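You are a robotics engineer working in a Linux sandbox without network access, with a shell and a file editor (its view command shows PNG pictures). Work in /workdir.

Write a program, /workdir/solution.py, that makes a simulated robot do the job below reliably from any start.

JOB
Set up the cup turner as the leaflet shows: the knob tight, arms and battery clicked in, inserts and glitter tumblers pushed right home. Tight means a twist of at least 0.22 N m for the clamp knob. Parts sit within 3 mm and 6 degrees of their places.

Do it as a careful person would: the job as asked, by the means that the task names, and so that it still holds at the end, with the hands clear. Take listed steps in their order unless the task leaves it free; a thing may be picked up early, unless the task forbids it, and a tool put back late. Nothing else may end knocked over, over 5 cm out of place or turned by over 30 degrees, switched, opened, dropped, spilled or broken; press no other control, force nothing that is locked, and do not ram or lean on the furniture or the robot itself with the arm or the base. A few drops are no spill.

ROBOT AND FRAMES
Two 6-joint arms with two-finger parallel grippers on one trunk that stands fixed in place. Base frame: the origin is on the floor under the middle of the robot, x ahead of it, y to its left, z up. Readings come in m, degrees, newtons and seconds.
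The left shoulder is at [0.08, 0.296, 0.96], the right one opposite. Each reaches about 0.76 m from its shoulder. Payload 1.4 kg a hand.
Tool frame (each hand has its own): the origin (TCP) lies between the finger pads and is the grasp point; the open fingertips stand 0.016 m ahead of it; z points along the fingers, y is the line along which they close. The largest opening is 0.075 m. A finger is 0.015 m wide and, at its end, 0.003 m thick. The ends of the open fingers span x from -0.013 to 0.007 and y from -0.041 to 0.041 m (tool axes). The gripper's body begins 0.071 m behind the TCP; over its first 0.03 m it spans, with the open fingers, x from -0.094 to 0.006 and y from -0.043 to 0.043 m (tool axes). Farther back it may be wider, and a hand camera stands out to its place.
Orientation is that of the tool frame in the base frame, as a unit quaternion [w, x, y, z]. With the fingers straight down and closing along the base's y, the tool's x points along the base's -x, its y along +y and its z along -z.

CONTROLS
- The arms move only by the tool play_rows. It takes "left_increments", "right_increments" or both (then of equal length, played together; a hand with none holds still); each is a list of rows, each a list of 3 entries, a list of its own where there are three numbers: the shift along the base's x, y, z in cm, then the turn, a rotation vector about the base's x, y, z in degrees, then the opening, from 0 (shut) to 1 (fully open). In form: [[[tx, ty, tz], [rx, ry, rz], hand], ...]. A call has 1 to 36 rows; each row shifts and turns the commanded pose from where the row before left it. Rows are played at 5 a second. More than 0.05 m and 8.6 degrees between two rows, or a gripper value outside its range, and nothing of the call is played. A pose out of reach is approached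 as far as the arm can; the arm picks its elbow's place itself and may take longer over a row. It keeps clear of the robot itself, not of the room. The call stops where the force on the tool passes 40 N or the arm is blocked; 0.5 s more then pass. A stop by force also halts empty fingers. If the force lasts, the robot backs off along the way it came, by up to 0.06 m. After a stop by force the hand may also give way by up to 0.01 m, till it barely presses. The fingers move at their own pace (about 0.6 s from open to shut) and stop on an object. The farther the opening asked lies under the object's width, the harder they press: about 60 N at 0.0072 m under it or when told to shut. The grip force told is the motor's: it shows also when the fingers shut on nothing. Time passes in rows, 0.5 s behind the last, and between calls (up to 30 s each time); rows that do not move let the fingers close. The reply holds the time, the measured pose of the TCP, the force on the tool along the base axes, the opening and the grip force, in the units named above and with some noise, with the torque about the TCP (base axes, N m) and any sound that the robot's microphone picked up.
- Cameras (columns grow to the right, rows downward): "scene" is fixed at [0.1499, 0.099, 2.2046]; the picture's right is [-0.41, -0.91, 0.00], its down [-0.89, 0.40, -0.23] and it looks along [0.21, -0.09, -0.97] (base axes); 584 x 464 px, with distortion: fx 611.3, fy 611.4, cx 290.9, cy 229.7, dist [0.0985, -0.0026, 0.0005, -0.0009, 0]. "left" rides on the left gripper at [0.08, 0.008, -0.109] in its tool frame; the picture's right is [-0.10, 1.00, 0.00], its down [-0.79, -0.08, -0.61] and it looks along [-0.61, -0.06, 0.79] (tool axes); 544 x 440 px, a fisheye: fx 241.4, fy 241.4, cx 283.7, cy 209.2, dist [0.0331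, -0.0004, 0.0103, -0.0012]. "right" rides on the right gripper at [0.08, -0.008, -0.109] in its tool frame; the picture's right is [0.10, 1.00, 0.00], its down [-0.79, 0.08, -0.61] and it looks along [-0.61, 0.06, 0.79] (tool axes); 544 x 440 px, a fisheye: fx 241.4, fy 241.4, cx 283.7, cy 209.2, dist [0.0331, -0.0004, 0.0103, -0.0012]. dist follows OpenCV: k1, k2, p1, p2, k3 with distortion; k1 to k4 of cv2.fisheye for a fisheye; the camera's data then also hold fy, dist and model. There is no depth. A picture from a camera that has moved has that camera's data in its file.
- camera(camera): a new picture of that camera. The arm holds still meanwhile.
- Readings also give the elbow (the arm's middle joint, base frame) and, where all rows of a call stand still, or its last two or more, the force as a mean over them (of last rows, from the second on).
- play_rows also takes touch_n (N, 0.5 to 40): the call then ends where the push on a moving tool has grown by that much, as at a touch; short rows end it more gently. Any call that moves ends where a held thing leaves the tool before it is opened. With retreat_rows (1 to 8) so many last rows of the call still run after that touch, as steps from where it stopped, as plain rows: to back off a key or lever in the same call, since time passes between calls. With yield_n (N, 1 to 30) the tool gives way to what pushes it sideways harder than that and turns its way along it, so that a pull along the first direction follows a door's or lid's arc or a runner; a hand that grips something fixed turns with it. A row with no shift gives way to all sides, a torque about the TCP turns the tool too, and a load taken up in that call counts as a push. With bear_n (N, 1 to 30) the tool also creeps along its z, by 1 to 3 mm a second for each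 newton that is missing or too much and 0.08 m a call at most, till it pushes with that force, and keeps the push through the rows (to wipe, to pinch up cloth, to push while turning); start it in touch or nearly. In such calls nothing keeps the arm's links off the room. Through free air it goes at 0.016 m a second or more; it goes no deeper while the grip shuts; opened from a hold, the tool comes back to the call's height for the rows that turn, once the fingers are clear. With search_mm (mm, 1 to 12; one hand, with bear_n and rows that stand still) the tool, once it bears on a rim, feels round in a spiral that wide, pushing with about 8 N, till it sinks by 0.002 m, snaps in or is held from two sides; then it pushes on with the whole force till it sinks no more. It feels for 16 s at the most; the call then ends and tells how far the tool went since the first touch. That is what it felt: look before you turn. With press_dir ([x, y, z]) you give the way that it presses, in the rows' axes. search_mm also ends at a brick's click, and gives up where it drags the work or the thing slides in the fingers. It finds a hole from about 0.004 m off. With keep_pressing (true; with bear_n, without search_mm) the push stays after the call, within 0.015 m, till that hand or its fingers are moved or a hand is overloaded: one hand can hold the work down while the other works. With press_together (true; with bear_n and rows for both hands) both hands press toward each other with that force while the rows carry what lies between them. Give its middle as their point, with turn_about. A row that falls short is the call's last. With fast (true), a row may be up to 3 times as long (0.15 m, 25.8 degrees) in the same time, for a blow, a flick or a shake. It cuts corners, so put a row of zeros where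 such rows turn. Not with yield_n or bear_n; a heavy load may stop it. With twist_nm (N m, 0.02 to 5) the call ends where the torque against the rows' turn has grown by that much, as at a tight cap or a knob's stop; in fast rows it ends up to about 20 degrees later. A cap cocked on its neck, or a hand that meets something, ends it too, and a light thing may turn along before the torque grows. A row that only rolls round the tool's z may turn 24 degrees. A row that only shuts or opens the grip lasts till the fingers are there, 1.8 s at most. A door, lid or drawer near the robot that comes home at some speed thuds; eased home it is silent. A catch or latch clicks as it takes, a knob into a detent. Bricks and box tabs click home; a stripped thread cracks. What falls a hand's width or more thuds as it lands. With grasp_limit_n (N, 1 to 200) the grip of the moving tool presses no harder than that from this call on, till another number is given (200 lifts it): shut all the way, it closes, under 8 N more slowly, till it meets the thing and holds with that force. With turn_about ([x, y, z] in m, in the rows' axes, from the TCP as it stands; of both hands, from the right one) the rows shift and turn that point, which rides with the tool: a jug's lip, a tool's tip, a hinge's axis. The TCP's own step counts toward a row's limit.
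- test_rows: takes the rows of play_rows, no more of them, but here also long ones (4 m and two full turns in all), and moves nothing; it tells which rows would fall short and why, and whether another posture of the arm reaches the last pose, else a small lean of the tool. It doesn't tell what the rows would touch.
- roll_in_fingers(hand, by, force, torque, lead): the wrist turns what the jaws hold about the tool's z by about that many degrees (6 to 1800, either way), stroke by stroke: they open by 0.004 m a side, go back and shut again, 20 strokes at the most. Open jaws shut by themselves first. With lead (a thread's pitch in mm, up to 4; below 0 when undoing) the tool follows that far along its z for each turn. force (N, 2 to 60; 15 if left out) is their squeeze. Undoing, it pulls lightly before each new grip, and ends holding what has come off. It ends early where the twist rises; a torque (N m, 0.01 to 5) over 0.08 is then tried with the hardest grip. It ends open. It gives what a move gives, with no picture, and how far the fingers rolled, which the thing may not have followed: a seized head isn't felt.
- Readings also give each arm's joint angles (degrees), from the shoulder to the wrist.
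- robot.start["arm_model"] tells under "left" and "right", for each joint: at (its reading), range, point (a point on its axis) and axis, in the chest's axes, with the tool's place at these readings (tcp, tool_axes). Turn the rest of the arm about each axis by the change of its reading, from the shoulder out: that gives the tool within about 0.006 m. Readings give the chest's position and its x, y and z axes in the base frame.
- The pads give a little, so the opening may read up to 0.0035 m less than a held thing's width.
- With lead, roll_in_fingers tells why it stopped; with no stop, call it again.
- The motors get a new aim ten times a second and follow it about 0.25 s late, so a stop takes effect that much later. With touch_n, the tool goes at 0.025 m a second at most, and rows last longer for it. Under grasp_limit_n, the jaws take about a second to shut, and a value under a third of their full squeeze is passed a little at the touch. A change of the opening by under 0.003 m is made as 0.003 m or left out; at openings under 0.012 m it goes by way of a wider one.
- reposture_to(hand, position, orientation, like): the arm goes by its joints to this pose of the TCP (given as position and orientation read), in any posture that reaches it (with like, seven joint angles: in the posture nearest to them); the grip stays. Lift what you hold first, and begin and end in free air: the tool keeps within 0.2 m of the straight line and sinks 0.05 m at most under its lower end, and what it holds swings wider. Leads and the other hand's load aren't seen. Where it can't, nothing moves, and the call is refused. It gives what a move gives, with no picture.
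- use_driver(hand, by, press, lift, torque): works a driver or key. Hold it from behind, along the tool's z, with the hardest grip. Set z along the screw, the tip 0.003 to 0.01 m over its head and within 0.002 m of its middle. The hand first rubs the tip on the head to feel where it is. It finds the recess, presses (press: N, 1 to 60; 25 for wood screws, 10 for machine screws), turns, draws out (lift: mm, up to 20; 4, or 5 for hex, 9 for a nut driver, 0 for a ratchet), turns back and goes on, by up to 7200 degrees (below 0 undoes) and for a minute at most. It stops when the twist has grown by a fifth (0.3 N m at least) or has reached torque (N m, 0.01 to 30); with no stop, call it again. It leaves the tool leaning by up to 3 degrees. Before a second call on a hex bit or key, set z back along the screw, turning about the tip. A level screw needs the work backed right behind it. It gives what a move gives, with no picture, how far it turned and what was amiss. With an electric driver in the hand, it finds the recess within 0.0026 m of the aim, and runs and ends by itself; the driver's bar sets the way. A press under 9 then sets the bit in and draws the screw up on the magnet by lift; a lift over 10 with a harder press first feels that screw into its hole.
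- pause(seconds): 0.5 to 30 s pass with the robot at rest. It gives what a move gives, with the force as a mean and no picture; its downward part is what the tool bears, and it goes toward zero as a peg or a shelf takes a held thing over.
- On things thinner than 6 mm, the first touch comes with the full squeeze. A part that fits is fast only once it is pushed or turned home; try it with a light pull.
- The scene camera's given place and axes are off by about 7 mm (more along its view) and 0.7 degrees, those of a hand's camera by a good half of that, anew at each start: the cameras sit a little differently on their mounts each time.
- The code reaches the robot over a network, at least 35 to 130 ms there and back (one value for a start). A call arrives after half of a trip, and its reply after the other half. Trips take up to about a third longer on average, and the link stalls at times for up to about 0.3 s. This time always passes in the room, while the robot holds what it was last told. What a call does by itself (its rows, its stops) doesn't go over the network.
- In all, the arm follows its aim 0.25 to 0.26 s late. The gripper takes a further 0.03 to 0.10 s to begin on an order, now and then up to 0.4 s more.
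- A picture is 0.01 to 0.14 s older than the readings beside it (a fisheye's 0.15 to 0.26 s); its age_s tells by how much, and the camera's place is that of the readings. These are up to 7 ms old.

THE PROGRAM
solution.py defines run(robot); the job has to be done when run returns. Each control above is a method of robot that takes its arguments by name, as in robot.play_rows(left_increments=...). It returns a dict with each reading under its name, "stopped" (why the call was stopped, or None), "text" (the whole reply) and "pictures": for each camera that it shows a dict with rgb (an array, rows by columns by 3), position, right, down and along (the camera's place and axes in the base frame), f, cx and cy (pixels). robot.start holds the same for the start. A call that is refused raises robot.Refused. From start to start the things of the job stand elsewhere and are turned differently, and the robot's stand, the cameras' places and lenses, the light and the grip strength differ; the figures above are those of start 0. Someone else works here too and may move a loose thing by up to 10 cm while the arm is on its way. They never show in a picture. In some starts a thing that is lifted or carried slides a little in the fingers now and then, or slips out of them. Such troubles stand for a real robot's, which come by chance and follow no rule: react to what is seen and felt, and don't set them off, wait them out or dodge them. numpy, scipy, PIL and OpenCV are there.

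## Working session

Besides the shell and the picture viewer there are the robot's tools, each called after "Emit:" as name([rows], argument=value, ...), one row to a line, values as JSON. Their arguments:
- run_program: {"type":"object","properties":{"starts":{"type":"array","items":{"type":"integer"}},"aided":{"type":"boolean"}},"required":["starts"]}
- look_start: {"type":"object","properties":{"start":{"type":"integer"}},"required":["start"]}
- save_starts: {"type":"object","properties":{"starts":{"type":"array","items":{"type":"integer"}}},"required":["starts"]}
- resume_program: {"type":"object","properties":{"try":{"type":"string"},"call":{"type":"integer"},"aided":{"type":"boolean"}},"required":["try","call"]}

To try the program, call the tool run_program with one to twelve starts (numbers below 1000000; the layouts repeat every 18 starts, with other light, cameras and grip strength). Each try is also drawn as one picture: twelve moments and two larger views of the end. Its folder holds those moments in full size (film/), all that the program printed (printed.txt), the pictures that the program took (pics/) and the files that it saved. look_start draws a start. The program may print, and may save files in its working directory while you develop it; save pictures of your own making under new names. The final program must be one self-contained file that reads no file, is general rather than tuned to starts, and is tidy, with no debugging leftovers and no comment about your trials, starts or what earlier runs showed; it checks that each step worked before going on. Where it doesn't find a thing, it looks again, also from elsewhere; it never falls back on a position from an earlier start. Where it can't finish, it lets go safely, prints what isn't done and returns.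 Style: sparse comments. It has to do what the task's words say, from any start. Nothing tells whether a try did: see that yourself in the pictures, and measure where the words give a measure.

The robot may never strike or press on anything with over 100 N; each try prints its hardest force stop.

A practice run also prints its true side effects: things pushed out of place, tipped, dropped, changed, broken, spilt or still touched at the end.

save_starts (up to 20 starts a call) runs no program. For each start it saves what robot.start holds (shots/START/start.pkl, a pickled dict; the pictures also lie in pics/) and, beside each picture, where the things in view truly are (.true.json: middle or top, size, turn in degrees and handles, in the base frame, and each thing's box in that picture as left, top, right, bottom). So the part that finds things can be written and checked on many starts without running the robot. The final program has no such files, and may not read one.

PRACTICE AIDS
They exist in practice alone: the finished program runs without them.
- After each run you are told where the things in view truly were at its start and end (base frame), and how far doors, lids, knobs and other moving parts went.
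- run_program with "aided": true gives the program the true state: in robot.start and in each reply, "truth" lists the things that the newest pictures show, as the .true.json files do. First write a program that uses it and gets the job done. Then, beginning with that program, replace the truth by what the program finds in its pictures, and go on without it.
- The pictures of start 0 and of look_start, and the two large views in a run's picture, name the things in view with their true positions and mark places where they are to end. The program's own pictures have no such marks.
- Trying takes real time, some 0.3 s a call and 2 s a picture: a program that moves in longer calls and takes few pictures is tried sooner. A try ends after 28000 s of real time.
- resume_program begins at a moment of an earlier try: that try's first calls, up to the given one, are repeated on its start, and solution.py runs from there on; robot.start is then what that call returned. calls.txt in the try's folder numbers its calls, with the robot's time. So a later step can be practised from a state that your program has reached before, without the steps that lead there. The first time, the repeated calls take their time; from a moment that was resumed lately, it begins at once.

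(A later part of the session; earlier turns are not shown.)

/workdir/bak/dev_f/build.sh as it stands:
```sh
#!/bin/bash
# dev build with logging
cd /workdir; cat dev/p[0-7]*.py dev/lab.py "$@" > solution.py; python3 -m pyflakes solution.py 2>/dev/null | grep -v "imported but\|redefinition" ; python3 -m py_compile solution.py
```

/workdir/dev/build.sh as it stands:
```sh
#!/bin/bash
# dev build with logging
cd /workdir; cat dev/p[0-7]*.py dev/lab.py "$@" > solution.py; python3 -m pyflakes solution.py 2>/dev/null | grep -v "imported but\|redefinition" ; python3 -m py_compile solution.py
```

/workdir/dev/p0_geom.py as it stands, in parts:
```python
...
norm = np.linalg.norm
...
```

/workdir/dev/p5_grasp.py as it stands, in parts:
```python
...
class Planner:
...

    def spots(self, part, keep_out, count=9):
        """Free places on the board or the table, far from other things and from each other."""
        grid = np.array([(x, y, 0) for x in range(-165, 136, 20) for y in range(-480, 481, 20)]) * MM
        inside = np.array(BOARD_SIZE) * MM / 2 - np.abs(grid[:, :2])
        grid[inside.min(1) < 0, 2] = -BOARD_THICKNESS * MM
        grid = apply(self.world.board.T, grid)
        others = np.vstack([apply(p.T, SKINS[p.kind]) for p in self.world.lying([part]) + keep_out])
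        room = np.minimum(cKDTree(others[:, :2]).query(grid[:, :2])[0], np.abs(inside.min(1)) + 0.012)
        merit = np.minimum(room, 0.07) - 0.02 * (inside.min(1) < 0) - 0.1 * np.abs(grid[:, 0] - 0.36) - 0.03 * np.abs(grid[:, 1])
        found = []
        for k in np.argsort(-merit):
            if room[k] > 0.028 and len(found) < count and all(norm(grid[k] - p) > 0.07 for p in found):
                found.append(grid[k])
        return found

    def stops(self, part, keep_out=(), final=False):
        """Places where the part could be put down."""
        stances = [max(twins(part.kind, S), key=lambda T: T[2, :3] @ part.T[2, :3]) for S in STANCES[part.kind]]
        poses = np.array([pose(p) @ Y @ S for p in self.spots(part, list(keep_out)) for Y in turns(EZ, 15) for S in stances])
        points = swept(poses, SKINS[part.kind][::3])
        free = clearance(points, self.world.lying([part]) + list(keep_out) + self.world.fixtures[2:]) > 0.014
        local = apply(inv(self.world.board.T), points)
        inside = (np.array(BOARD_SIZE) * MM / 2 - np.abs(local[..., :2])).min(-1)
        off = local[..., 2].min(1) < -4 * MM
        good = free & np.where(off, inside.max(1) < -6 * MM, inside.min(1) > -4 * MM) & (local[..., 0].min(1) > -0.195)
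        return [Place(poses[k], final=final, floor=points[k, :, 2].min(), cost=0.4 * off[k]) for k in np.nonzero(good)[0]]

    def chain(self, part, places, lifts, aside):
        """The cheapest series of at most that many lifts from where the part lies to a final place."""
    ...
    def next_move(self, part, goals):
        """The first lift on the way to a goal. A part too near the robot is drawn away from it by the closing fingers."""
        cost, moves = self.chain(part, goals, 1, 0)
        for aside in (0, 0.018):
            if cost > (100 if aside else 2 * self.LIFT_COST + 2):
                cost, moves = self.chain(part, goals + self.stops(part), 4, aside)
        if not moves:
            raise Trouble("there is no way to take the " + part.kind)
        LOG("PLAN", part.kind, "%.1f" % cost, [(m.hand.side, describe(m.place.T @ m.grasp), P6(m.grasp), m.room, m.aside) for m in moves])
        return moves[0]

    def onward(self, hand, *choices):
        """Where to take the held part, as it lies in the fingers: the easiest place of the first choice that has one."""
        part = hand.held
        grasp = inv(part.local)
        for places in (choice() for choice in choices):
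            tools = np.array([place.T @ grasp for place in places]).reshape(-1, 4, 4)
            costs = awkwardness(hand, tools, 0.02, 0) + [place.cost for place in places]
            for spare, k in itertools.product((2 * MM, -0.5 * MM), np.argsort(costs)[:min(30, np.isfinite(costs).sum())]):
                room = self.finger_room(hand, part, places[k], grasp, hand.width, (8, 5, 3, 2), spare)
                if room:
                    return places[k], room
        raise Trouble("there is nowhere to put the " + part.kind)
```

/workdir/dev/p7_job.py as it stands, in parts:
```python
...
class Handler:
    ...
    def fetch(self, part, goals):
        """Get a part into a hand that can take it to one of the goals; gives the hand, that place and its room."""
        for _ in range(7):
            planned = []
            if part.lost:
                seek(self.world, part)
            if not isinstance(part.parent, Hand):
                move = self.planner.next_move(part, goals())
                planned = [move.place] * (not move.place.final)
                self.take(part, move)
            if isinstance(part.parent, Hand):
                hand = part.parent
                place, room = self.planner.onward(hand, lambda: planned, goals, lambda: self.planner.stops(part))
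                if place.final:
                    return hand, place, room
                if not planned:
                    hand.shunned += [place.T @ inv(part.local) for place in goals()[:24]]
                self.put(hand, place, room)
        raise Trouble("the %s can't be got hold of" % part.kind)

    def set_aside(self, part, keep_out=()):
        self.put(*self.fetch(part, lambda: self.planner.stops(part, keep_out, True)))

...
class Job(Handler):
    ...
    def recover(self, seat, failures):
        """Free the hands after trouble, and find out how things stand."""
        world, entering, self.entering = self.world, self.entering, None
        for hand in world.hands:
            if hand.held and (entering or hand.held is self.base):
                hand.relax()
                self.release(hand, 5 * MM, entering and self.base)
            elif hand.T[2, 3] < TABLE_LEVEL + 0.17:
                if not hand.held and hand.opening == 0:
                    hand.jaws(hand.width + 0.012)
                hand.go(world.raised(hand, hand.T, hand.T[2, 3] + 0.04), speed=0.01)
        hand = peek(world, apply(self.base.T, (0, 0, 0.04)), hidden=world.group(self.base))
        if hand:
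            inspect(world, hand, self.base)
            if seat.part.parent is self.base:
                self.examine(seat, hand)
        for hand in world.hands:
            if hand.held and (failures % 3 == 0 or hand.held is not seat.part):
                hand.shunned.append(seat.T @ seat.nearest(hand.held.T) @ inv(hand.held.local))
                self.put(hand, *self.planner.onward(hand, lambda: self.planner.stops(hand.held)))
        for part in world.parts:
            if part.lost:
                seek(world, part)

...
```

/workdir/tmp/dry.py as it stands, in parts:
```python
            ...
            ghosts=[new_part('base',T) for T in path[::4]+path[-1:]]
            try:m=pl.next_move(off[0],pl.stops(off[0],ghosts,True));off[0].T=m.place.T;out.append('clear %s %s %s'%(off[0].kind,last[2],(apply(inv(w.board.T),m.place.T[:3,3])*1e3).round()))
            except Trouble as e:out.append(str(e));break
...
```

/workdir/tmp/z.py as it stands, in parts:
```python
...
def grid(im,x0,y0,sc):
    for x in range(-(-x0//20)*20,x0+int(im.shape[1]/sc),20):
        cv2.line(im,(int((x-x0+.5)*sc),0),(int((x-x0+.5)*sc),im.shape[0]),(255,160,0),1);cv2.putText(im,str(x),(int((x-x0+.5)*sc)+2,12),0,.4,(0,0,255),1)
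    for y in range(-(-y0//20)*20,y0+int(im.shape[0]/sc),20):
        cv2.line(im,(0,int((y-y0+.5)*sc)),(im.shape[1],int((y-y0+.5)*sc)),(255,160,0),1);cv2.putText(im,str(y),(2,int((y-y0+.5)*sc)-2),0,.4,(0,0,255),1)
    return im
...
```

```bash
cd /workdir && python3 - <<'EOF'
def sub(f,a,b):
    s=open(f).read();assert s.count(a)==1,(f,a);open(f,'w').write(s.replace(a,b))
f='dev/p5_grasp.py'
sub(f,"def spots(self, part, keep_out, count=9):","def spots(self, part, keep_out, count):")
sub(f,"all(norm(grid[k] - p) > 0.07 for p in found)","all(norm(grid[k] - p) > 0.22 / count ** 0.5 for p in found)")
sub(f,"def stops(self, part, keep_out=(), final=False):","def stops(self, part, keep_out=(), final=False, count=10):")
sub(f,"self.spots(part, list(keep_out))","self.spots(part, list(keep_out), count)")
sub(f,'''        for aside in (0, 0.018):
            if cost > (100 if aside else 2 * self.LIFT_COST + 2):
                cost, moves = self.chain(part, goals + self.stops(part), 4, aside)''','''        for bound, count, aside in ((2 * self.LIFT_COST + 2, 10, 0), (100, 45, 0), (100, 20, 0.018)):
            if cost > bound:
                cost, moves = self.chain(part, goals + self.stops(part, count=count), 4, aside)''')
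f='dev/p7_job.py'
sub(f,"self.planner.onward(hand, lambda: planned, goals, lambda: self.planner.stops(part))","self.planner.onward(hand, lambda: planned, goals)")
sub(f,"self.planner.stops(part, keep_out, True)","self.planner.stops(part, keep_out, True, 16)")
s=open(f).read().replace("self.planner.onward(hand, lambda: self.planner.stops(hand.held))","self.planner.onward(hand)");open(f,'w').write(s)
f='dev/p5_grasp.py'
sub(f,'''the easiest place of the first choice that has one."""''','''the easiest place of the first choice that
        has one, or else a place to put it down."""''')
sub(f,'''        for places in (choice() for choice in choices):
''','''        for places in itertools.chain((choice() for choice in choices), (self.stops(part, count=n) for n in (10, 45))):
''')
EOF
sed -i 's/pl.stops(off\[0\],ghosts,True)/pl.stops(off[0],ghosts,True,16)/' tmp/dry.py
timeout 300 python3 tmp/dry.py 0 | cut -c1-200; dev/build.sh
```

```text
0 [0.43 0.09] u0.3 clear bar 6.0 [ -65. -360.    5.]; drag l t30/y2 13/13 (-80,-10,-0)
     mot l t30 1|mot rr t40 2|bar rrll t20 6|kno rr t50 5 T(l t10/y29 120)|pan l t19 0|pan r t30 3|arm l t30 0 P(r t52/y31 t0/y90 0)|arm r t30 0 P(r t52/y60 t14/y-90 -2)|ins l t19 0 P(r t52/y31 t0/y90
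```

Emit:
run_program(starts=[199,200,202,203,205,210,213,207], aided=true)

```text
start 199: the program ran to its end; ended at 1417 s after 968 calls; force stops 0; side effects: none; picture: runs/029_start199/film.png
truly, at the start (base frame, m): turner base middle [0.382, 0.047, 0.807], turned -90.0 degrees; turner motor middle [0.446, 0.233, 0.779], turned -90.0 degrees; drip pan middle [0.319, 0.454, 0.756], turned 38.0 degrees; cup insert middle [0.278, 0.324, 0.778], turned -90.0 degrees; glitter tumbler middle [0.394, -0.231, 0.783], turned -90.0 degrees; turner motor middle [0.433, -0.121, 0.779], turned 0.0 degrees; drip pan middle [0.377, -0.326, 0.756], turned -104.0 degrees; cup insert middle [0.283, -0.232, 0.778], turned -90.0 degrees; glitter tumbler middle [0.389, 0.325, 0.783], turned -90.0 degrees; clamp bar middle [0.221, 0.107, 0.753], turned 88.0 degrees; turner arm middle [0.293, 0.218, 0.76], turned -90.0 degrees; turner arm middle [0.296, -0.125, 0.76], turned -90.0 degrees; clamp knob middle [0.2, -0.107, 0.758], turned 155.0 degrees; battery pack middle [0.502, -0.329, 0.763], turned 9.0 degrees; cup rest middle [0.349, -0.231, 0.753], turned -90.0 degrees; work board middle [0.367, 0.047, 0.744], turned -90.0 degrees
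truly, at the end (base frame, m): turner base middle [0.392, 0.049, 0.807], turned -91.0 degrees; turner motor middle [0.446, 0.117, 0.811], turned -91.0 degrees; drip pan middle [0.361, 0.118, 0.773], turned 89.0 degrees; glitter tumbler middle [0.369, 0.118, 0.818], turned -91.0 degrees; turner motor middle [0.445, 0.021, 0.811], turned -91.0 degrees; drip pan middle [0.36, 0.022, 0.773], turned -91.0 degrees; glitter tumbler middle [0.368, 0.022, 0.818], turned -91.0 degrees; clamp bar middle [0.454, 0.068, 0.847], turned 89.0 degrees; turner arm middle [0.377, 0.118, 0.82], turned -91.0 degrees; turner arm middle [0.376, 0.022, 0.82], turned -91.0 degrees; clamp knob middle [0.454, 0.068, 0.862], turned -150.0 degrees; battery pack middle [0.453, -0.043, 0.787], turned -91.0 degrees; cup rest middle [0.345, 0.325, 0.753], turned -89.0 degrees; cup rest middle [0.35, -0.231, 0.753], turned -90.0 degrees
clamp knob: the right hand was held up (out of reach)
The cup turner is set up.

start 200: the program ran to its end; ended at 183 s after 103 calls; force stops 0; side effects: none; picture: runs/029_start200/film.png
truly, at the start (base frame, m): turner base middle [0.427, 0.028, 0.807], turned -88.0 degrees; turner motor middle [0.497, 0.188, 0.779], turned -88.0 degrees; drip pan middle [0.579, 0.225, 0.756], turned 179.0 degrees; cup insert middle [0.327, 0.276, 0.778], turned -88.0 degrees; glitter tumbler middle [0.454, -0.277, 0.783], turned -88.0 degrees; turner motor middle [0.491, -0.166, 0.779], turned 2.0 degrees; drip pan middle [0.326, -0.43, 0.754], turned -126.0 degrees; cup insert middle [0.343, -0.28, 0.778], turned -88.0 degrees; glitter tumbler middle [0.438, 0.279, 0.783], turned -88.0 degrees; clamp bar middle [0.29, 0.042, 0.753], turned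 -88.0 degrees; turner arm middle [0.344, 0.171, 0.76], turned -88.0 degrees; turner arm middle [0.353, -0.173, 0.76], turned -88.0 degrees; clamp knob middle [0.258, -0.109, 0.758], turned 179.0 degrees; battery pack middle [0.596, -0.243, 0.763], turned 10.0 degrees; work board middle [0.421, 0.001, 0.744], turned -88.0 degrees; cup rest middle [0.393, 0.278, 0.753], turned -88.0 degrees
truly, at the end (base frame, m): turner base middle [0.427, 0.028, 0.807], turned -88.0 degrees; turner motor middle [0.497, 0.188, 0.779], turned -88.0 degrees; drip pan middle [0.579, 0.225, 0.756], turned 179.0 degrees; cup insert middle [0.327, 0.276, 0.778], turned -88.0 degrees; glitter tumbler middle [0.454, -0.277, 0.783], turned -88.0 degrees; turner motor middle [0.491, -0.166, 0.779], turned 2.0 degrees; drip pan middle [0.326, -0.43, 0.754], turned -126.0 degrees; cup insert middle [0.343, -0.28, 0.778], turned -88.0 degrees; glitter tumbler middle [0.438, 0.279, 0.783], turned -88.0 degrees; clamp bar middle [0.29, 0.042, 0.753], turned -88.0 degrees; turner arm middle [0.344, 0.171, 0.76], turned -88.0 degrees; turner arm middle [0.353, -0.173, 0.76], turned -88.0 degrees; clamp knob middle [0.258, -0.109, 0.758], turned 179.0 degrees; battery pack middle [0.596, -0.243, 0.763], turned 10.0 degrees; cup rest middle [0.393, 0.278, 0.753], turned -88.0 degrees; cup rest middle [0.409, -0.278, 0.753], turned -88.0 degrees
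Nothing is done: the battery is nowhere to be seen

start 202: the program ran to its end; ended at 2468 s after 1763 calls; force stops 1, the hardest at 40 N; side effects: none; picture: runs/029_start202/film.png
truly, at the start (base frame, m): turner base middle [0.459, 0.116, 0.807], turned -90.0 degrees; turner motor middle [0.525, 0.301, 0.779], turned -90.0 degrees; drip pan middle [0.483, 0.499, 0.756], turned -128.0 degrees; cup insert middle [0.358, 0.394, 0.778], turned -90.0 degrees; glitter tumbler middle [0.47, -0.162, 0.783], turned -90.0 degrees; turner motor middle [0.51, -0.053, 0.779], turned 0.0 degrees; drip pan middle [0.34, -0.289, 0.756], turned 134.0 degrees; cup insert middle [0.359, -0.162, 0.778], turned -90.0 degrees; glitter tumbler middle [0.469, 0.394, 0.783], turned -90.0 degrees; clamp bar middle [0.285, 0.286, 0.753], turned -94.0 degrees; turner arm middle [0.371, 0.288, 0.76], turned -90.0 degrees; turner arm middle [0.372, -0.056, 0.76], turned -90.0 degrees; clamp knob middle [0.278, 0.09, 0.758], turned -117.0 degrees; battery pack middle [0.607, -0.205, 0.763], turned 6.0 degrees; cup rest middle [0.424, 0.394, 0.753], turned -90.0 degrees; work board middle [0.444, 0.116, 0.744], turned -90.0 degrees
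truly, at the end (base frame, m): turner base middle [0.46, 0.116, 0.807], turned -90.0 degrees; turner motor middle [0.513, 0.184, 0.811], turned -90.0 degrees; drip pan middle [0.428, 0.185, 0.773], turned -90.0 degrees; cup insert middle [0.358, 0.394, 0.778], turned -90.0 degrees; glitter tumbler middle [0.47, -0.162, 0.783], turned -90.0 degrees; turner motor middle [0.513, 0.089, 0.811], turned -90.0 degrees; drip pan middle [0.429, 0.085, 0.776], turned 93.0 degrees; cup insert middle [0.359, -0.162, 0.778], turned -90.0 degrees; glitter tumbler middle [0.469, 0.394, 0.783], turned -90.0 degrees; clamp bar middle [0.522, 0.136, 0.847], turned 90.0 degrees; turner arm middle [0.372, 0.288, 0.76], turned -90.0 degrees; turner arm middle [0.372, -0.056, 0.76], turned -90.0 degrees; clamp knob middle [0.522, 0.136, 0.862], turned -74.0 degrees; battery pack middle [0.345, 0.124, 0.773], turned 171.0 degrees; work board middle [0.445, 0.116, 0.744], turned -90.0 degrees; turner leaflet middle [0.792, 0.028, 0.873], turned -99.0 degrees
left drip pan: the left drip pan didn't go in
right drip pan: the base has been moved
right drip pan: the base has been moved
right drip pan: the base has been moved
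left arm: the arm can't be got hold of
left arm: the base is nowhere to be seen
left arm: the base is nowhere to be seen
left arm: the base is nowhere to be seen
right arm: the arm can't be got hold of
right arm: the arm can't be got hold of
right arm: the arm can't be got hold of
right arm: there is no way to take the arm
battery: the right hand was held up (stopped in row 1 (right hand): the force on the tool passed its limit at 40 N (the readings are from after the stop); the commanded pose is now the measured one)
battery: the base is nowhere to be seen
battery: no free way for the right hand
battery: the base is nowhere to be seen
Not done: left arm, right arm, left insert, right insert, left tumbler, right tumbler, battery

start 203: the program ran to its end; ended at 2025 s after 1384 calls; force stops 2, the hardest at 59 N; side effects: turner insert1 is still touched; picture: runs/029_start203/film.png
truly, at the start (base frame, m): turner base middle [0.424, 0.026, 0.807], turned -90.0 degrees; turner motor middle [0.491, 0.211, 0.779], turned -90.0 degrees; drip pan middle [0.458, 0.426, 0.756], turned -21.0 degrees; cup insert middle [0.324, 0.305, 0.778], turned -90.0 degrees; glitter tumbler middle [0.433, -0.252, 0.783], turned -90.0 degrees; turner motor middle [0.473, -0.143, 0.779], turned 0.0 degrees; drip pan middle [0.501, -0.385, 0.756], turned 29.0 degrees; cup insert middle [0.322, -0.251, 0.778], turned -90.0 degrees; glitter tumbler middle [0.435, 0.304, 0.783], turned -90.0 degrees; clamp bar middle [0.279, 0.072, 0.753], turned -90.0 degrees; turner arm middle [0.337, 0.199, 0.76], turned -90.0 degrees; turner arm middle [0.336, -0.145, 0.76], turned -90.0 degrees; clamp knob middle [0.21, -0.077, 0.755], turned 76.0 degrees; battery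 pack middle [0.27, -0.354, 0.763], turned -2.0 degrees; cup rest middle [0.388, -0.252, 0.753], turned -90.0 degrees; work board middle [0.409, 0.026, 0.744], turned -90.0 degrees
truly, at the end (base frame, m): turner base middle [0.425, 0.027, 0.807], turned -90.0 degrees; turner motor middle [0.478, 0.094, 0.811], turned -90.0 degrees; drip pan middle [0.394, 0.095, 0.773], turned -90.0 degrees; cup insert middle [0.495, 0.443, 0.9], turned -62.0 degrees; glitter tumbler middle [0.433, -0.252, 0.783], turned -90.0 degrees; turner motor middle [0.478, -0.001, 0.811], turned -90.0 degrees; drip pan middle [0.392, 0.001, 0.775], turned 90.0 degrees; cup insert middle [0.322, -0.251, 0.778], turned -90.0 degrees; glitter tumbler middle [0.435, 0.304, 0.783], turned -90.0 degrees; clamp bar middle [0.487, 0.046, 0.847], turned -90.0 degrees; turner arm middle [0.409, 0.095, 0.82], turned -90.0 degrees; turner arm middle [0.331, -0.145, 0.76], turned -92.0 degrees; clamp knob middle [0.487, 0.047, 0.862], turned -68.0 degrees; battery pack middle [0.447, -0.433, 0.762], turned 76.0 degrees; cup rest middle [0.39, 0.304, 0.753], turned -90.0 degrees; cup rest middle [0.388, -0.252, 0.753], turned -90.0 degrees
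clamp knob: the clamp knob didn't go in
right drip pan: the right hand was held up (stopped in row 1 (right hand): the force on the tool passed its limit at 49 N (the readings are from after the stop); the commanded pose is now the measured one)
right arm: the arm can't be got hold of
right arm: the base is nowhere to be seen
right arm: there is no way to take the arm
right arm: the base is nowhere to be seen
left insert: no free way for the left hand
left insert: the base is nowhere to be seen
left insert: the base is nowhere to be seen
left insert: the base is nowhere to be seen
battery: the right hand was held up (stopped in row 20 (right hand): the force on the tool passed its limit at 59 N (the readings are from after the stop); the commanded pose is now the measured one)
battery: the battery fell from the right hand
battery: the base is nowhere to be seen
battery: the base is nowhere to be seen
there is nowhere to put the insert
Not done: right arm, left insert, right insert, left tumbler, right tumbler, battery

start 205: the program ran to its end; ended at 188 s after 131 calls; force stops 0; side effects: none; picture: runs/029_start205/film.png
truly, at the start (base frame, m): turner base middle [0.478, 0.105, 0.807], turned -88.0 degrees; turner motor middle [0.539, 0.291, 0.779], turned -88.0 degrees; drip pan middle [0.471, 0.494, 0.756], turned 101.0 degrees; cup insert middle [0.369, 0.38, 0.778], turned -88.0 degrees; glitter tumbler middle [0.496, -0.173, 0.783], turned -88.0 degrees; turner motor middle [0.533, -0.063, 0.779], turned 2.0 degrees; drip pan middle [0.645, -0.23, 0.756], turned 152.0 degrees; cup insert middle [0.385, -0.176, 0.778], turned -88.0 degrees; glitter tumbler middle [0.48, 0.383, 0.783], turned -88.0 degrees; clamp bar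 middle [0.332, 0.145, 0.753], turned -88.0 degrees; turner arm middle [0.386, 0.274, 0.76], turned -88.0 degrees; turner arm middle [0.395, -0.07, 0.76], turned -88.0 degrees; clamp knob middle [0.273, 0.0, 0.75], turned -160.0 degrees; battery pack middle [0.437, -0.314, 0.762], turned -88.0 degrees; work board middle [0.463, 0.104, 0.744], turned -88.0 degrees; cup rest middle [0.435, 0.381, 0.753], turned -88.0 degrees
truly, at the end (base frame, m): turner base middle [0.478, 0.105, 0.807], turned -88.0 degrees; turner motor middle [0.529, 0.174, 0.811], turned -88.0 degrees; drip pan middle [0.471, 0.494, 0.756], turned 101.0 degrees; cup insert middle [0.369, 0.38, 0.778], turned -88.0 degrees; glitter tumbler middle [0.496, -0.173, 0.783], turned -88.0 degrees; turner motor middle [0.532, 0.078, 0.811], turned -88.0 degrees; drip pan middle [0.645, -0.23, 0.756], turned 152.0 degrees; cup insert middle [0.385, -0.176, 0.778], turned -88.0 degrees; glitter tumbler middle [0.48, 0.383, 0.783], turned -88.0 degrees; clamp bar middle [0.332, 0.145, 0.753], turned -88.0 degrees; turner arm middle [0.386, 0.274, 0.76], turned -88.0 degrees; turner arm middle [0.395, -0.07, 0.76], turned -88.0 degrees; clamp knob middle [0.273, 0.0, 0.75], turned -160.0 degrees; battery pack middle [0.437, -0.314, 0.762], turned -88.0 degrees; cup rest middle [0.435, 0.381, 0.753], turned -88.0 degrees; cup rest middle [0.451, -0.174, 0.753], turned -88.0 degrees
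clamp bar: there is no way to move the base
clamp bar: there is no way to move the base
clamp bar: there is no way to move the base
clamp bar: there is no way to move the base
Stopped: dev stop
Not done: clamp bar, clamp knob, left drip pan, right drip pan, left arm, right arm, left insert, right insert, left tumbler, right tumbler, battery

start 210: the program ran to its end; ended at 227 s after 128 calls; force stops 0; side effects: none; picture: runs/029_start210/film.png
truly, at the start (base frame, m): turner base middle [0.483, 0.063, 0.807], turned -93.0 degrees; turner motor middle [0.559, 0.244, 0.779], turned -93.0 degrees; drip pan middle [0.535, 0.477, 0.756], turned 173.0 degrees; cup insert middle [0.397, 0.346, 0.778], turned -93.0 degrees; glitter tumbler middle [0.478, -0.215, 0.783], turned -93.0 degrees; turner motor middle [0.524, -0.108, 0.779], turned -3.0 degrees; drip pan middle [0.455, -0.316, 0.756], turned 175.0 degrees; cup insert middle [0.367, -0.209, 0.778], turned -93.0 degrees; glitter tumbler middle [0.508, 0.34, 0.783], turned -93.0 degrees; clamp bar middle [0.34, 0.116, 0.753], turned -93.0 degrees; turner arm middle [0.405, 0.24, 0.76], turned -93.0 degrees; turner arm middle [0.386, -0.104, 0.76], turned -93.0 degrees; clamp knob middle [0.301, 0.01, 0.758], turned -16.0 degrees; battery pack middle [0.587, -0.297, 0.763], turned 12.0 degrees; work board middle [0.468, 0.064, 0.744], turned -93.0 degrees; cup rest middle [0.463, 0.343, 0.753], turned -93.0 degrees
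truly, at the end (base frame, m): turner base middle [0.457, 0.092, 0.807], turned -92.0 degrees; turner motor middle [0.513, 0.157, 0.811], turned -92.0 degrees; drip pan middle [0.535, 0.477, 0.756], turned 173.0 degrees; cup insert middle [0.397, 0.346, 0.778], turned -93.0 degrees; glitter tumbler middle [0.478, -0.215, 0.783], turned -93.0 degrees; turner motor middle [0.524, -0.083, 0.771], turned 176.0 degrees; drip pan middle [0.455, -0.316, 0.756], turned 175.0 degrees; cup insert middle [0.367, -0.209, 0.778], turned -93.0 degrees; glitter tumbler middle [0.508, 0.34, 0.783], turned -93.0 degrees; clamp bar middle [0.34, 0.116, 0.753], turned -93.0 degrees; turner arm middle [0.405, 0.24, 0.76], turned -93.0 degrees; turner arm middle [0.386, -0.104, 0.76], turned -93.0 degrees; clamp knob middle [0.301, 0.01, 0.758], turned -16.0 degrees; battery pack middle [0.587, -0.297, 0.763], turned 12.0 degrees; cup rest middle [0.463, 0.343, 0.753], turned -93.0 degrees; cup rest middle [0.433, -0.213, 0.753], turned -93.0 degrees
right motor: the motor fell from the right hand
right motor: there is no way to take the motor
right motor: there is no way to take the motor
right motor: there is no way to take the motor
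Stopped: dev stop
Not done: right motor, clamp bar, clamp knob, left drip pan, right drip pan, left arm, right arm, left insert, right insert, left tumbler, right tumbler, battery

start 213: the program crashed; ended at 1352 s after 1027 calls; force stops 0; side effects: turner arm1 is still touched; turner arm2 is still touched; picture: runs/029_start213/film.png
truly, at the start (base frame, m): turner base middle [0.433, 0.044, 0.807], turned -89.0 degrees; turner motor middle [0.494, 0.231, 0.779], turned -89.0 degrees; drip pan middle [0.433, 0.435, 0.756], turned -51.0 degrees; cup insert middle [0.325, 0.32, 0.778], turned -89.0 degrees; glitter tumbler middle [0.45, -0.233, 0.783], turned -89.0 degrees; turner motor middle [0.487, -0.123, 0.779], turned 1.0 degrees; drip pan middle [0.39, -0.374, 0.756], turned 3.0 degrees; cup insert middle [0.339, -0.236, 0.778], turned -89.0 degrees; glitter tumbler middle [0.436, 0.323, 0.783], turned -89.0 degrees; clamp bar middle [0.287, 0.086, 0.753], turned -89.0 degrees; turner arm middle [0.341, 0.214, 0.76], turned -89.0 degrees; turner arm middle [0.35, -0.13, 0.76], turned -89.0 degrees; clamp knob middle [0.311, -0.071, 0.758], turned 97.0 degrees; battery pack middle [0.245, -0.147, 0.761], turned -179.0 degrees; work board middle [0.418, 0.044, 0.744], turned -89.0 degrees; cup rest middle [0.405, -0.234, 0.753], turned -89.0 degrees
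truly, at the end (base frame, m): turner base middle [0.434, 0.044, 0.807], turned -89.0 degrees; turner motor middle [0.293, 0.475, 0.972], turned -92.0 degrees; drip pan middle [0.401, 0.112, 0.773], turned -89.0 degrees; cup insert middle [0.325, 0.32, 0.778], turned -89.0 degrees; glitter tumbler middle [0.45, -0.233, 0.783], turned -89.0 degrees; turner motor middle [0.488, 0.018, 0.811], turned -89.0 degrees; drip pan middle [0.403, 0.016, 0.773], turned 91.0 degrees; cup insert middle [0.339, -0.236, 0.778], turned -89.0 degrees; glitter tumbler middle [0.436, 0.323, 0.783], turned -89.0 degrees; clamp bar middle [0.497, -0.054, 0.802], turned -88.0 degrees; turner arm middle [0.226, 0.476, 1.001], turned -90.0 degrees; turner arm middle [0.249, 0.027, 0.845], turned -4.0 degrees; clamp knob middle [0.467, 0.227, 0.758], turned 165.0 degrees; work board middle [0.419, 0.044, 0.744], turned -89.0 degrees; cup rest middle [0.391, 0.321, 0.753], turned -89.0 degrees; cup rest middle [0.405, -0.234, 0.753], turned -89.0 degrees
clamp knob: the clamp knob didn't go in
clamp knob: the clamp knob didn't go in
clamp knob: the clamp knob didn't go in
clamp knob: the clamp knob didn't go in
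right drip pan: the right drip pan didn't go in
right drip pan: the right drip pan didn't go in
right drip pan: the right drip pan didn't go in
left arm: the base has been moved
left arm: the base is nowhere to be seen
left arm: the base is nowhere to be seen
left arm: the base is nowhere to be seen
Traceback (most recent call last):
  File "solution.py", line 2512, in run
    try:_run(robot)
        ~~~~^^^^^^^
  File "solution.py", line 2424, in run
    job.mount(seat)
    ~~~~~~~~~^^^^^^
  File "solution.py", line 2448, in mount
    try:_mount(self,seat)
        ~~~~~~^^^^^^^^^^^
  File "solution.py", line 2387, in mount
    self.work_on(seat)
    ~~~~~~~~~~~~^^^^^^
  File "solution.py", line 2342, in work_on
    self.insert(seat)
    ~~~~~~~~~~~^^^^^^
  File "solution.py", line 2202, in insert
    self.line_up(hand, seat, pose(-(seat.engaged + 2 * MM) * seat.way, (inv(seat.T) @ place.T)[:3, :3]))
    ~~~~~~~~~~~~^^^^^^^^^^^^^^^^^^^^^^^^^^^^^^^^^^^^^^^^^^^^^^^^^^^^^^^^^^^^^^^^^^^^^^^^^^^^^^^^^^^^^^^^
  File "solution.py", line 2148, in line_up
    self.watch(hand)
    ~~~~~~~~~~^^^^^^
  File "solution.py", line 2122, in watch
    if view.seen[self.base][1] < 0.4 and not inspect(self.world, hand, self.base):
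       ~~~~~~~~~^^^^^^^^^^^
KeyError: <<run_path>.Part object at 0x7ffab094a7d0>

start 207: the program ran to its end; ended at 2332 s after 1680 calls; force stops 0; side effects: none; picture: runs/029_start207/film.png
truly, at the start (base frame, m): turner base middle [0.432, 0.08, 0.807], turned -176.0 degrees; turner motor middle [0.482, 0.227, 0.779], turned -91.0 degrees; drip pan middle [0.437, 0.437, 0.756], turned -3.0 degrees; cup insert middle [0.318, 0.324, 0.778], turned -91.0 degrees; glitter tumbler middle [0.415, -0.235, 0.783], turned -91.0 degrees; turner motor middle [0.458, -0.127, 0.779], turned -1.0 degrees; drip pan middle [0.423, -0.347, 0.756], turned 56.0 degrees; cup insert middle [0.304, -0.232, 0.778], turned -91.0 degrees; glitter tumbler middle [0.429, 0.321, 0.783], turned -91.0 degrees; clamp bar middle [0.268, 0.092, 0.753], turned -91.0 degrees; turner arm middle [0.329, 0.218, 0.76], turned -91.0 degrees; turner arm middle [0.32, -0.126, 0.76], turned -91.0 degrees; clamp knob middle [0.235, -0.017, 0.758], turned 101.0 degrees; battery pack middle [0.567, -0.24, 0.761], turned -1.0 degrees; work board middle [0.397, 0.044, 0.744], turned -91.0 degrees; cup rest middle [0.384, 0.322, 0.753], turned -91.0 degrees
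truly, at the end (base frame, m): turner base middle [0.444, 0.032, 0.807], turned -95.0 degrees; turner motor middle [0.503, 0.096, 0.811], turned -94.0 degrees; drip pan middle [0.418, 0.102, 0.773], turned -95.0 degrees; cup insert middle [0.318, 0.324, 0.778], turned -91.0 degrees; glitter tumbler middle [0.415, -0.235, 0.783], turned -91.0 degrees; turner motor middle [0.495, 0.0, 0.811], turned -95.0 degrees; drip pan middle [0.411, 0.007, 0.773], turned -95.0 degrees; cup insert middle [0.304, -0.232, 0.778], turned -91.0 degrees; glitter tumbler middle [0.429, 0.321, 0.783], turned -91.0 degrees; clamp bar middle [0.508, 0.047, 0.847], turned 86.0 degrees; turner arm middle [0.333, 0.218, 0.76], turned -96.0 degrees; turner arm middle [0.32, -0.126, 0.76], turned -91.0 degrees; clamp knob middle [0.508, 0.047, 0.862], turned -14.0 degrees; battery pack middle [0.567, -0.24, 0.762], turned -1.0 degrees; cup rest middle [0.384, 0.322, 0.753], turned -91.0 degrees; cup rest middle [0.37, -0.234, 0.753], turned -91.0 degrees
clamp knob: the clamp knob didn't go in
clamp knob: the clamp knob didn't go in
clamp knob: the clamp knob didn't go in
right drip pan: the right drip pan didn't go in
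right drip pan: the right drip pan didn't go in
right drip pan: the base has been moved
left arm: the arm can't be got hold of
left arm: the base is nowhere to be seen
left arm: the base is nowhere to be seen
left arm: the base is nowhere to be seen
right arm: the arm can't be got hold of
right arm: the base is nowhere to be seen
right arm: the base is nowhere to be seen
right arm: the base is nowhere to be seen
battery: there is no way to take the battery
battery: the base is nowhere to be seen
battery: the base is nowhere to be seen
battery: the base is nowhere to be seen
Not done: left arm, right arm, left insert, right insert, left tumbler, right tumbler, battery
```

```bash
cd /workdir && mkdir -p bak && cp -r dev bak/dev_g && python3 dev/show.py 29_199 0 100000 -1 | grep -v "^[0-9]* \(HOME\|CORNER\)" | cut -c1-170 | head -75
```

```text
25 SURVEY base 1.34 rest 0.74 rest 0.67 red 1.38 blue 1.23 insert 1.39 insert 1.37 pan 1.39 pan 1.37 motor 1.38 motor 1.33 battery 1.27 bar 1.47 arm 1.43 arm 1.47 knob 1.
66 SLID left motor travel 3.9 offsets 0.0 0.8 2.6
69 SITS left motor 144 0.59 offsets 0.2 0.5 0.3 True False
69 TIME left motor 112.3
110 SLID right motor travel 4.8 offsets 0.5 0.3 2.1
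113 SITS right motor 151 0.57 offsets 0.3 0.6 0.3 True False
113 TIME right motor 167.0
148 SLID clamp bar travel 11.0 offsets 0.5 1.3 0.7
151 SITS clamp bar 138 0.87 offsets -0.0 0.4 0.5 True False
151 TIME clamp bar 215.2
185 SLID clamp knob travel 16.2 offsets 6.9 0.8 0.9
 #187 t261 play r 6 [444.2 64.5 922.9] F [-1. -3.1 -1. ] w45.8 g0 {'right hand out of reach, approached as far as the arm can': 'row 5 (row 5: joint 4 at its end (1 is at
187 TROUBLE clamp knob the right hand was held up (out of reach)
192 SITS clamp knob 62 0.68 offsets 5.7 0.3 0.6 True False
192 TURN left t9/y27 120
 #296 t522 play l 18 {'twist_nm': 0.2} [446.3 61.2 882.9] F [0.5 0.5 0.2] w28.6 g51 stopped in row 7 (left hand): the torque grew by the amount asked
309 SITS clamp knob 81 0.68 offsets -0.7 0.2 0.8 True True
309 TIME clamp knob 535.2
341 SLID left drip pan travel 4.3 offsets 3.5 0.4 0.1
344 SITS left drip pan 294 0.57 offsets 0.4 0.2 1.0 True False
344 TIME left drip pan 577.4
379 SLID right drip pan travel 3.6 offsets 0.5 0.5 1.1
382 SITS right drip pan 278 0.55 offsets -0.5 1.1 0.8 True False
382 TIME right drip pan 624.0
422 SLID left arm travel 18.6 offsets 5.5 0.9 0.4
425 SITS left arm 126 0.53 offsets 4.6 0.2 0.7 True False
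425 PRESS right t52/y88 t0/y59 [66.5 68.3 120.0|88.7 -156.6 0.3]
 #453 t719 play r 3 [311.4 110.8 823.1] F [-19.9 -2.8 3.6] w6.8 g0 {'heard': 'snap'}
458 SITS left arm 155 0.69 offsets 0.2 0.7 0.8 True True
458 TIME left arm 726.5
496 SLID right arm travel 19.2 offsets 3.8 1.1 1.3
499 SITS right arm 153 0.49 offsets 4.3 0.6 0.9 True False
499 PRESS right t52/y89 t0/y60 [66.5 -27.7 120.0|88.9 -156.5 0.2]
 #529 t821 play r 3 [311.8 10.3 821. ] F [-20.3 -4.9 10. ] w7.3 g0 {'heard': 'snap'}
534 SITS right arm 158 0.71 offsets 0.5 0.8 1.1 True True
534 TIME right arm 828.1
580 SLID left insert travel 52.5 offsets 2.6 1.2 0.7
583 SITS left insert 119 0.40 offsets 3.3 0.6 0.5 True False
583 PRESS right t38/y14 t0/y74 [66.5 68.3 120.0|110.9 -141.7 0.2]
617 SITS left insert 105 0.61 offsets 0.4 0.3 0.3 True True
617 TIME left insert 939.6
663 SLID right insert travel 52.7 offsets -0.8 1.5 0.8
666 SITS right insert 123 0.38 offsets 0.4 0.3 0.3 True False
666 TIME right insert 999.9
720 SLID left tumbler travel 98.1 offsets 6.8 1.0 1.3
723 SITS left tumbler 140 0.63 offsets 4.1 0.5 0.5 True False
723 PRESS right t52/y87 t0/y75 [66.5 68.4 120.0|110.0 -142.4 0.3]
760 SITS left tumbler 139 0.57 offsets 0.7 0.6 0.3 True True
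760 TIME left tumbler 1125.9
819 SLID right tumbler travel 100.2 offsets 7.0 1.2 0.7
822 SITS right tumbler 142 0.54 offsets 3.3 0.6 0.1 True False
822 PRESS right t52/y87 t14/y-75 [66.0 -27.2 121.7|100.2 131.2 -3.0]
856 SITS right tumbler 143 0.48 offsets 0.8 0.2 0.6 True True
856 TIME right tumbler 1254.4
 #948 t1394 play r 3 [447.1 -51.9 784.8] F [-5.3 -9. 31.9] w43.4 g51 {'heard': 'snap'}
950 SLID battery travel 7.4 offsets 0.5 1.4 2.4
953 SITS battery 91 0.70 offsets 1.1 0.4 0.7 True True
953 TIME battery 1399.9
957 SITS left tumbler 113 0.50 offsets 0.8 0.2 0.4 True True
957 TIME left tumbler 1404.1
961 SITS right tumbler 113 0.46 offsets 1.2 0.3 0.4 True True
961 TIME right tumbler 1407.6
965 SITS battery 52 0.61 offsets 0.7 1.5 1.7 True True
965 TIME battery 1412.2
967 TRUTH end [392.0 49.0 748.0|0.0 0.0 -1.0] base [ 0. 0. 59.] y0 t0; motor [53. 69. 63.] y0 t90; pan [-32. 68. 25.] y-180 t0; tumbler [-24. 69. 70.] y0 t90; motor [ 53.
967 END cpu 286 calls 968
```

View /workdir/runs/029_start199/film.png

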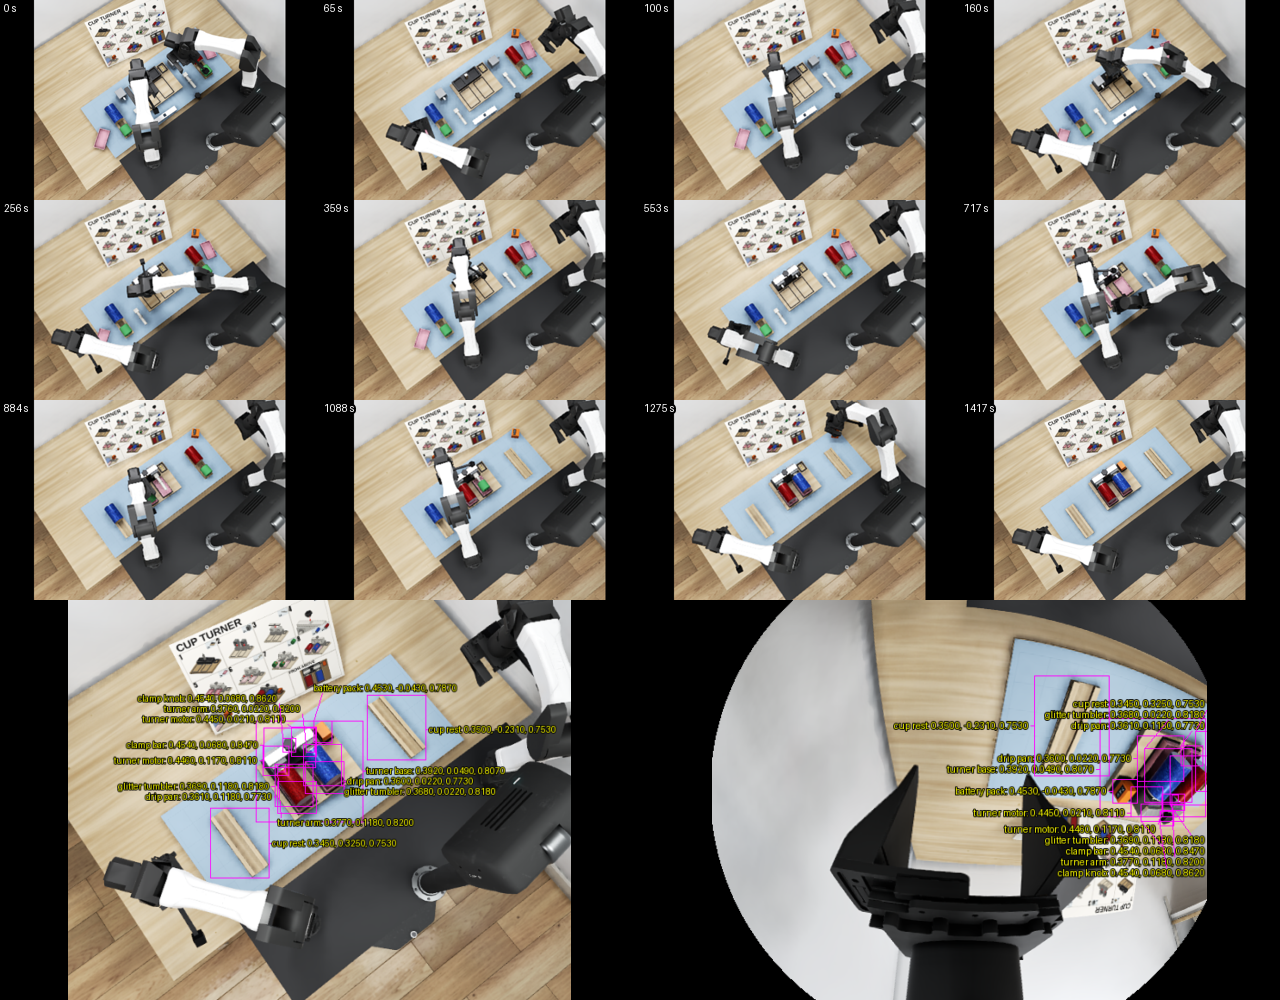

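```bash
cd /workdir && for s in 202 203 207 213; do echo == $s; python3 dev/show.py 29_$s 0 100000 -1 | grep -v "^[0-9]* \(HOME\|CORNER\|TIME\|SURVEY\)\|motor\|bar" | cut -c1-130 | head -17; done
```

```text
== 202
184 SLID clamp knob travel 16.4 offsets 4.1 1.3 2.3
187 SITS clamp knob 78 0.74 offsets 4.5 0.2 0.5 True False
187 TURN left t19/y45 120
 #289 t500 play l 18 {'twist_nm': 0.2} [518.7 132.9 878.3] F [-3.2 2. -2.1] w28.8 g51 stopped in row 8 (left hand): the torque gre
302 SITS clamp knob 79 0.70 offsets -1.2 0.3 0.8 True True
334 SLID left drip pan travel 3.6 offsets 4.1 0.5 0.7
335 TROUBLE left drip pan the left drip pan didn't go in
363 SLID left drip pan travel 4.6 offsets 3.4 1.1 0.3
366 SITS left drip pan 276 0.62 offsets 2.3 0.7 1.5 True False
401 TROUBLE right drip pan the base has been moved
427 TROUBLE right drip pan the base has been moved
453 TROUBLE right drip pan the base has been moved
504 SLID right drip pan travel 5.6 offsets 1.8 0.8 0.8
507 SITS right drip pan 258 0.51 offsets -0.6 0.9 1.0 True False
636 TROUBLE left arm the arm can't be got hold of
708 TROUBLE left arm the base is nowhere to be seen
782 TROUBLE left arm the base is nowhere to be seen
== 203
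236 SLID clamp knob travel 15.6 offsets 16.4 1.4 3.2
237 TROUBLE clamp knob the clamp knob didn't go in
271 SLID clamp knob travel 16.8 offsets 6.7 1.9 1.9
274 SITS clamp knob 82 0.63 offsets 5.8 0.0 2.0 True False
274 TURN left t9/y43 120
 #378 t683 play l 18 {'twist_nm': 0.2} [487.3 35.6 885.2] F [-3.1 2.6 -0.1] w28.6 g54 stopped in row 6 (left hand): the torque gre
394 SITS clamp knob 75 0.64 offsets -1.5 0.2 0.2 True True
428 SLID left drip pan travel 4.7 offsets 1.3 0.1 1.0
431 SITS left drip pan 283 0.53 offsets 0.3 0.4 0.5 True False
 #453 t769 play r 1 [392.2 1.2 813.8] F [-6.8 -4.2 15. ] w57.0 g53 stopped in row 1 (right hand): the force on the tool passed its
453 TROUBLE right drip pan the right hand was held up (stopped in row 1 (right hand): the force on the tool passed its limit at 49
481 SLID right drip pan travel 4.7 offsets 2.9 1.4 2.1
484 SITS right drip pan 292 0.54 offsets 1.0 1.9 3.0 True False
523 SLID left arm travel 19.2 offsets 6.0 1.3 1.5
526 SITS left arm 151 0.46 offsets 4.4 0.2 0.9 True False
526 PRESS right t52/y72 t0/y74 [66.4 68.3 120.0|-109.9 142.5 -0.4]
 #553 t901 play r 3 [347.8 99.1 830.1] F [-19.8 -2.5 1. ] w5.9 g0 {'head pan, tilt': [2.9, 63.8], 'heard': 'snap'}
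== 207
51 DRAG left t29/y-86 29 [50.0 -10.0 0.0|0.1 -0.0 -0.0]
71 DRAGGED [46.1 -10.7 -0.7|0.3 -0.2 -2.5]
231 SLID clamp knob travel 16.1 offsets 14.9 1.0 0.9
232 TROUBLE clamp knob the clamp knob didn't go in
263 SLID clamp knob travel 17.6 offsets 14.4 1.3 1.0
264 TROUBLE clamp knob the clamp knob didn't go in
295 SLID clamp knob travel 17.1 offsets 14.5 0.6 0.9
296 TROUBLE clamp knob the clamp knob didn't go in
349 SLID clamp knob travel 15.8 offsets 6.3 0.5 0.9
352 SITS clamp knob 84 0.65 offsets 5.3 0.1 0.7 True False
352 TURN left t29/y39 120
 #456 t766 play l 18 {'twist_nm': 0.2} [505.3 45.9 876.5] F [-5.5 4.5 -0.3] w28.6 g58 stopped in row 4 (left hand): the torque gre
473 SITS clamp knob 81 0.71 offsets -0.7 0.3 0.3 True True
507 SLID left drip pan travel 4.5 offsets 0.4 2.4 1.1
510 SITS left drip pan 263 0.55 offsets -0.8 1.0 1.2 True False
544 SLID right drip pan travel 4.6 offsets 4.5 0.6 0.6
545 TROUBLE right drip pan the right drip pan didn't go in
== 213
192 SLID clamp knob travel 14.9 offsets 16.2 1.0 0.5
193 TROUBLE clamp knob the clamp knob didn't go in
226 SLID clamp knob travel 17.4 offsets 11.8 2.0 0.4
227 TROUBLE clamp knob the clamp knob didn't go in
259 SLID clamp knob travel 15.8 offsets 12.3 0.9 0.6
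260 TROUBLE clamp knob the clamp knob didn't go in
316 SLID clamp knob travel 15.8 offsets 12.0 1.4 0.1
317 TROUBLE clamp knob the clamp knob didn't go in
317 SKIP clamp knob
370 SLID left drip pan travel 4.2 offsets 3.5 0.6 0.2
373 SITS left drip pan 285 0.55 offsets 1.8 0.3 1.8 True False
407 SLID right drip pan travel 5.0 offsets 4.2 1.2 0.6
408 TROUBLE right drip pan the right drip pan didn't go in
436 SLID right drip pan travel 4.6 offsets 4.7 1.5 0.6
437 TROUBLE right drip pan the right drip pan didn't go in
465 SLID right drip pan travel 4.6 offsets 4.8 1.1 0.3
466 TROUBLE right drip pan the right drip pan didn't go inTraceback (most recent call last):
  File "/workdir/dev/show.py", line 23, in <module>
    if l[0].isupper():l='%d '%n+l
       ~^^^
IndexError: string index out of range
```

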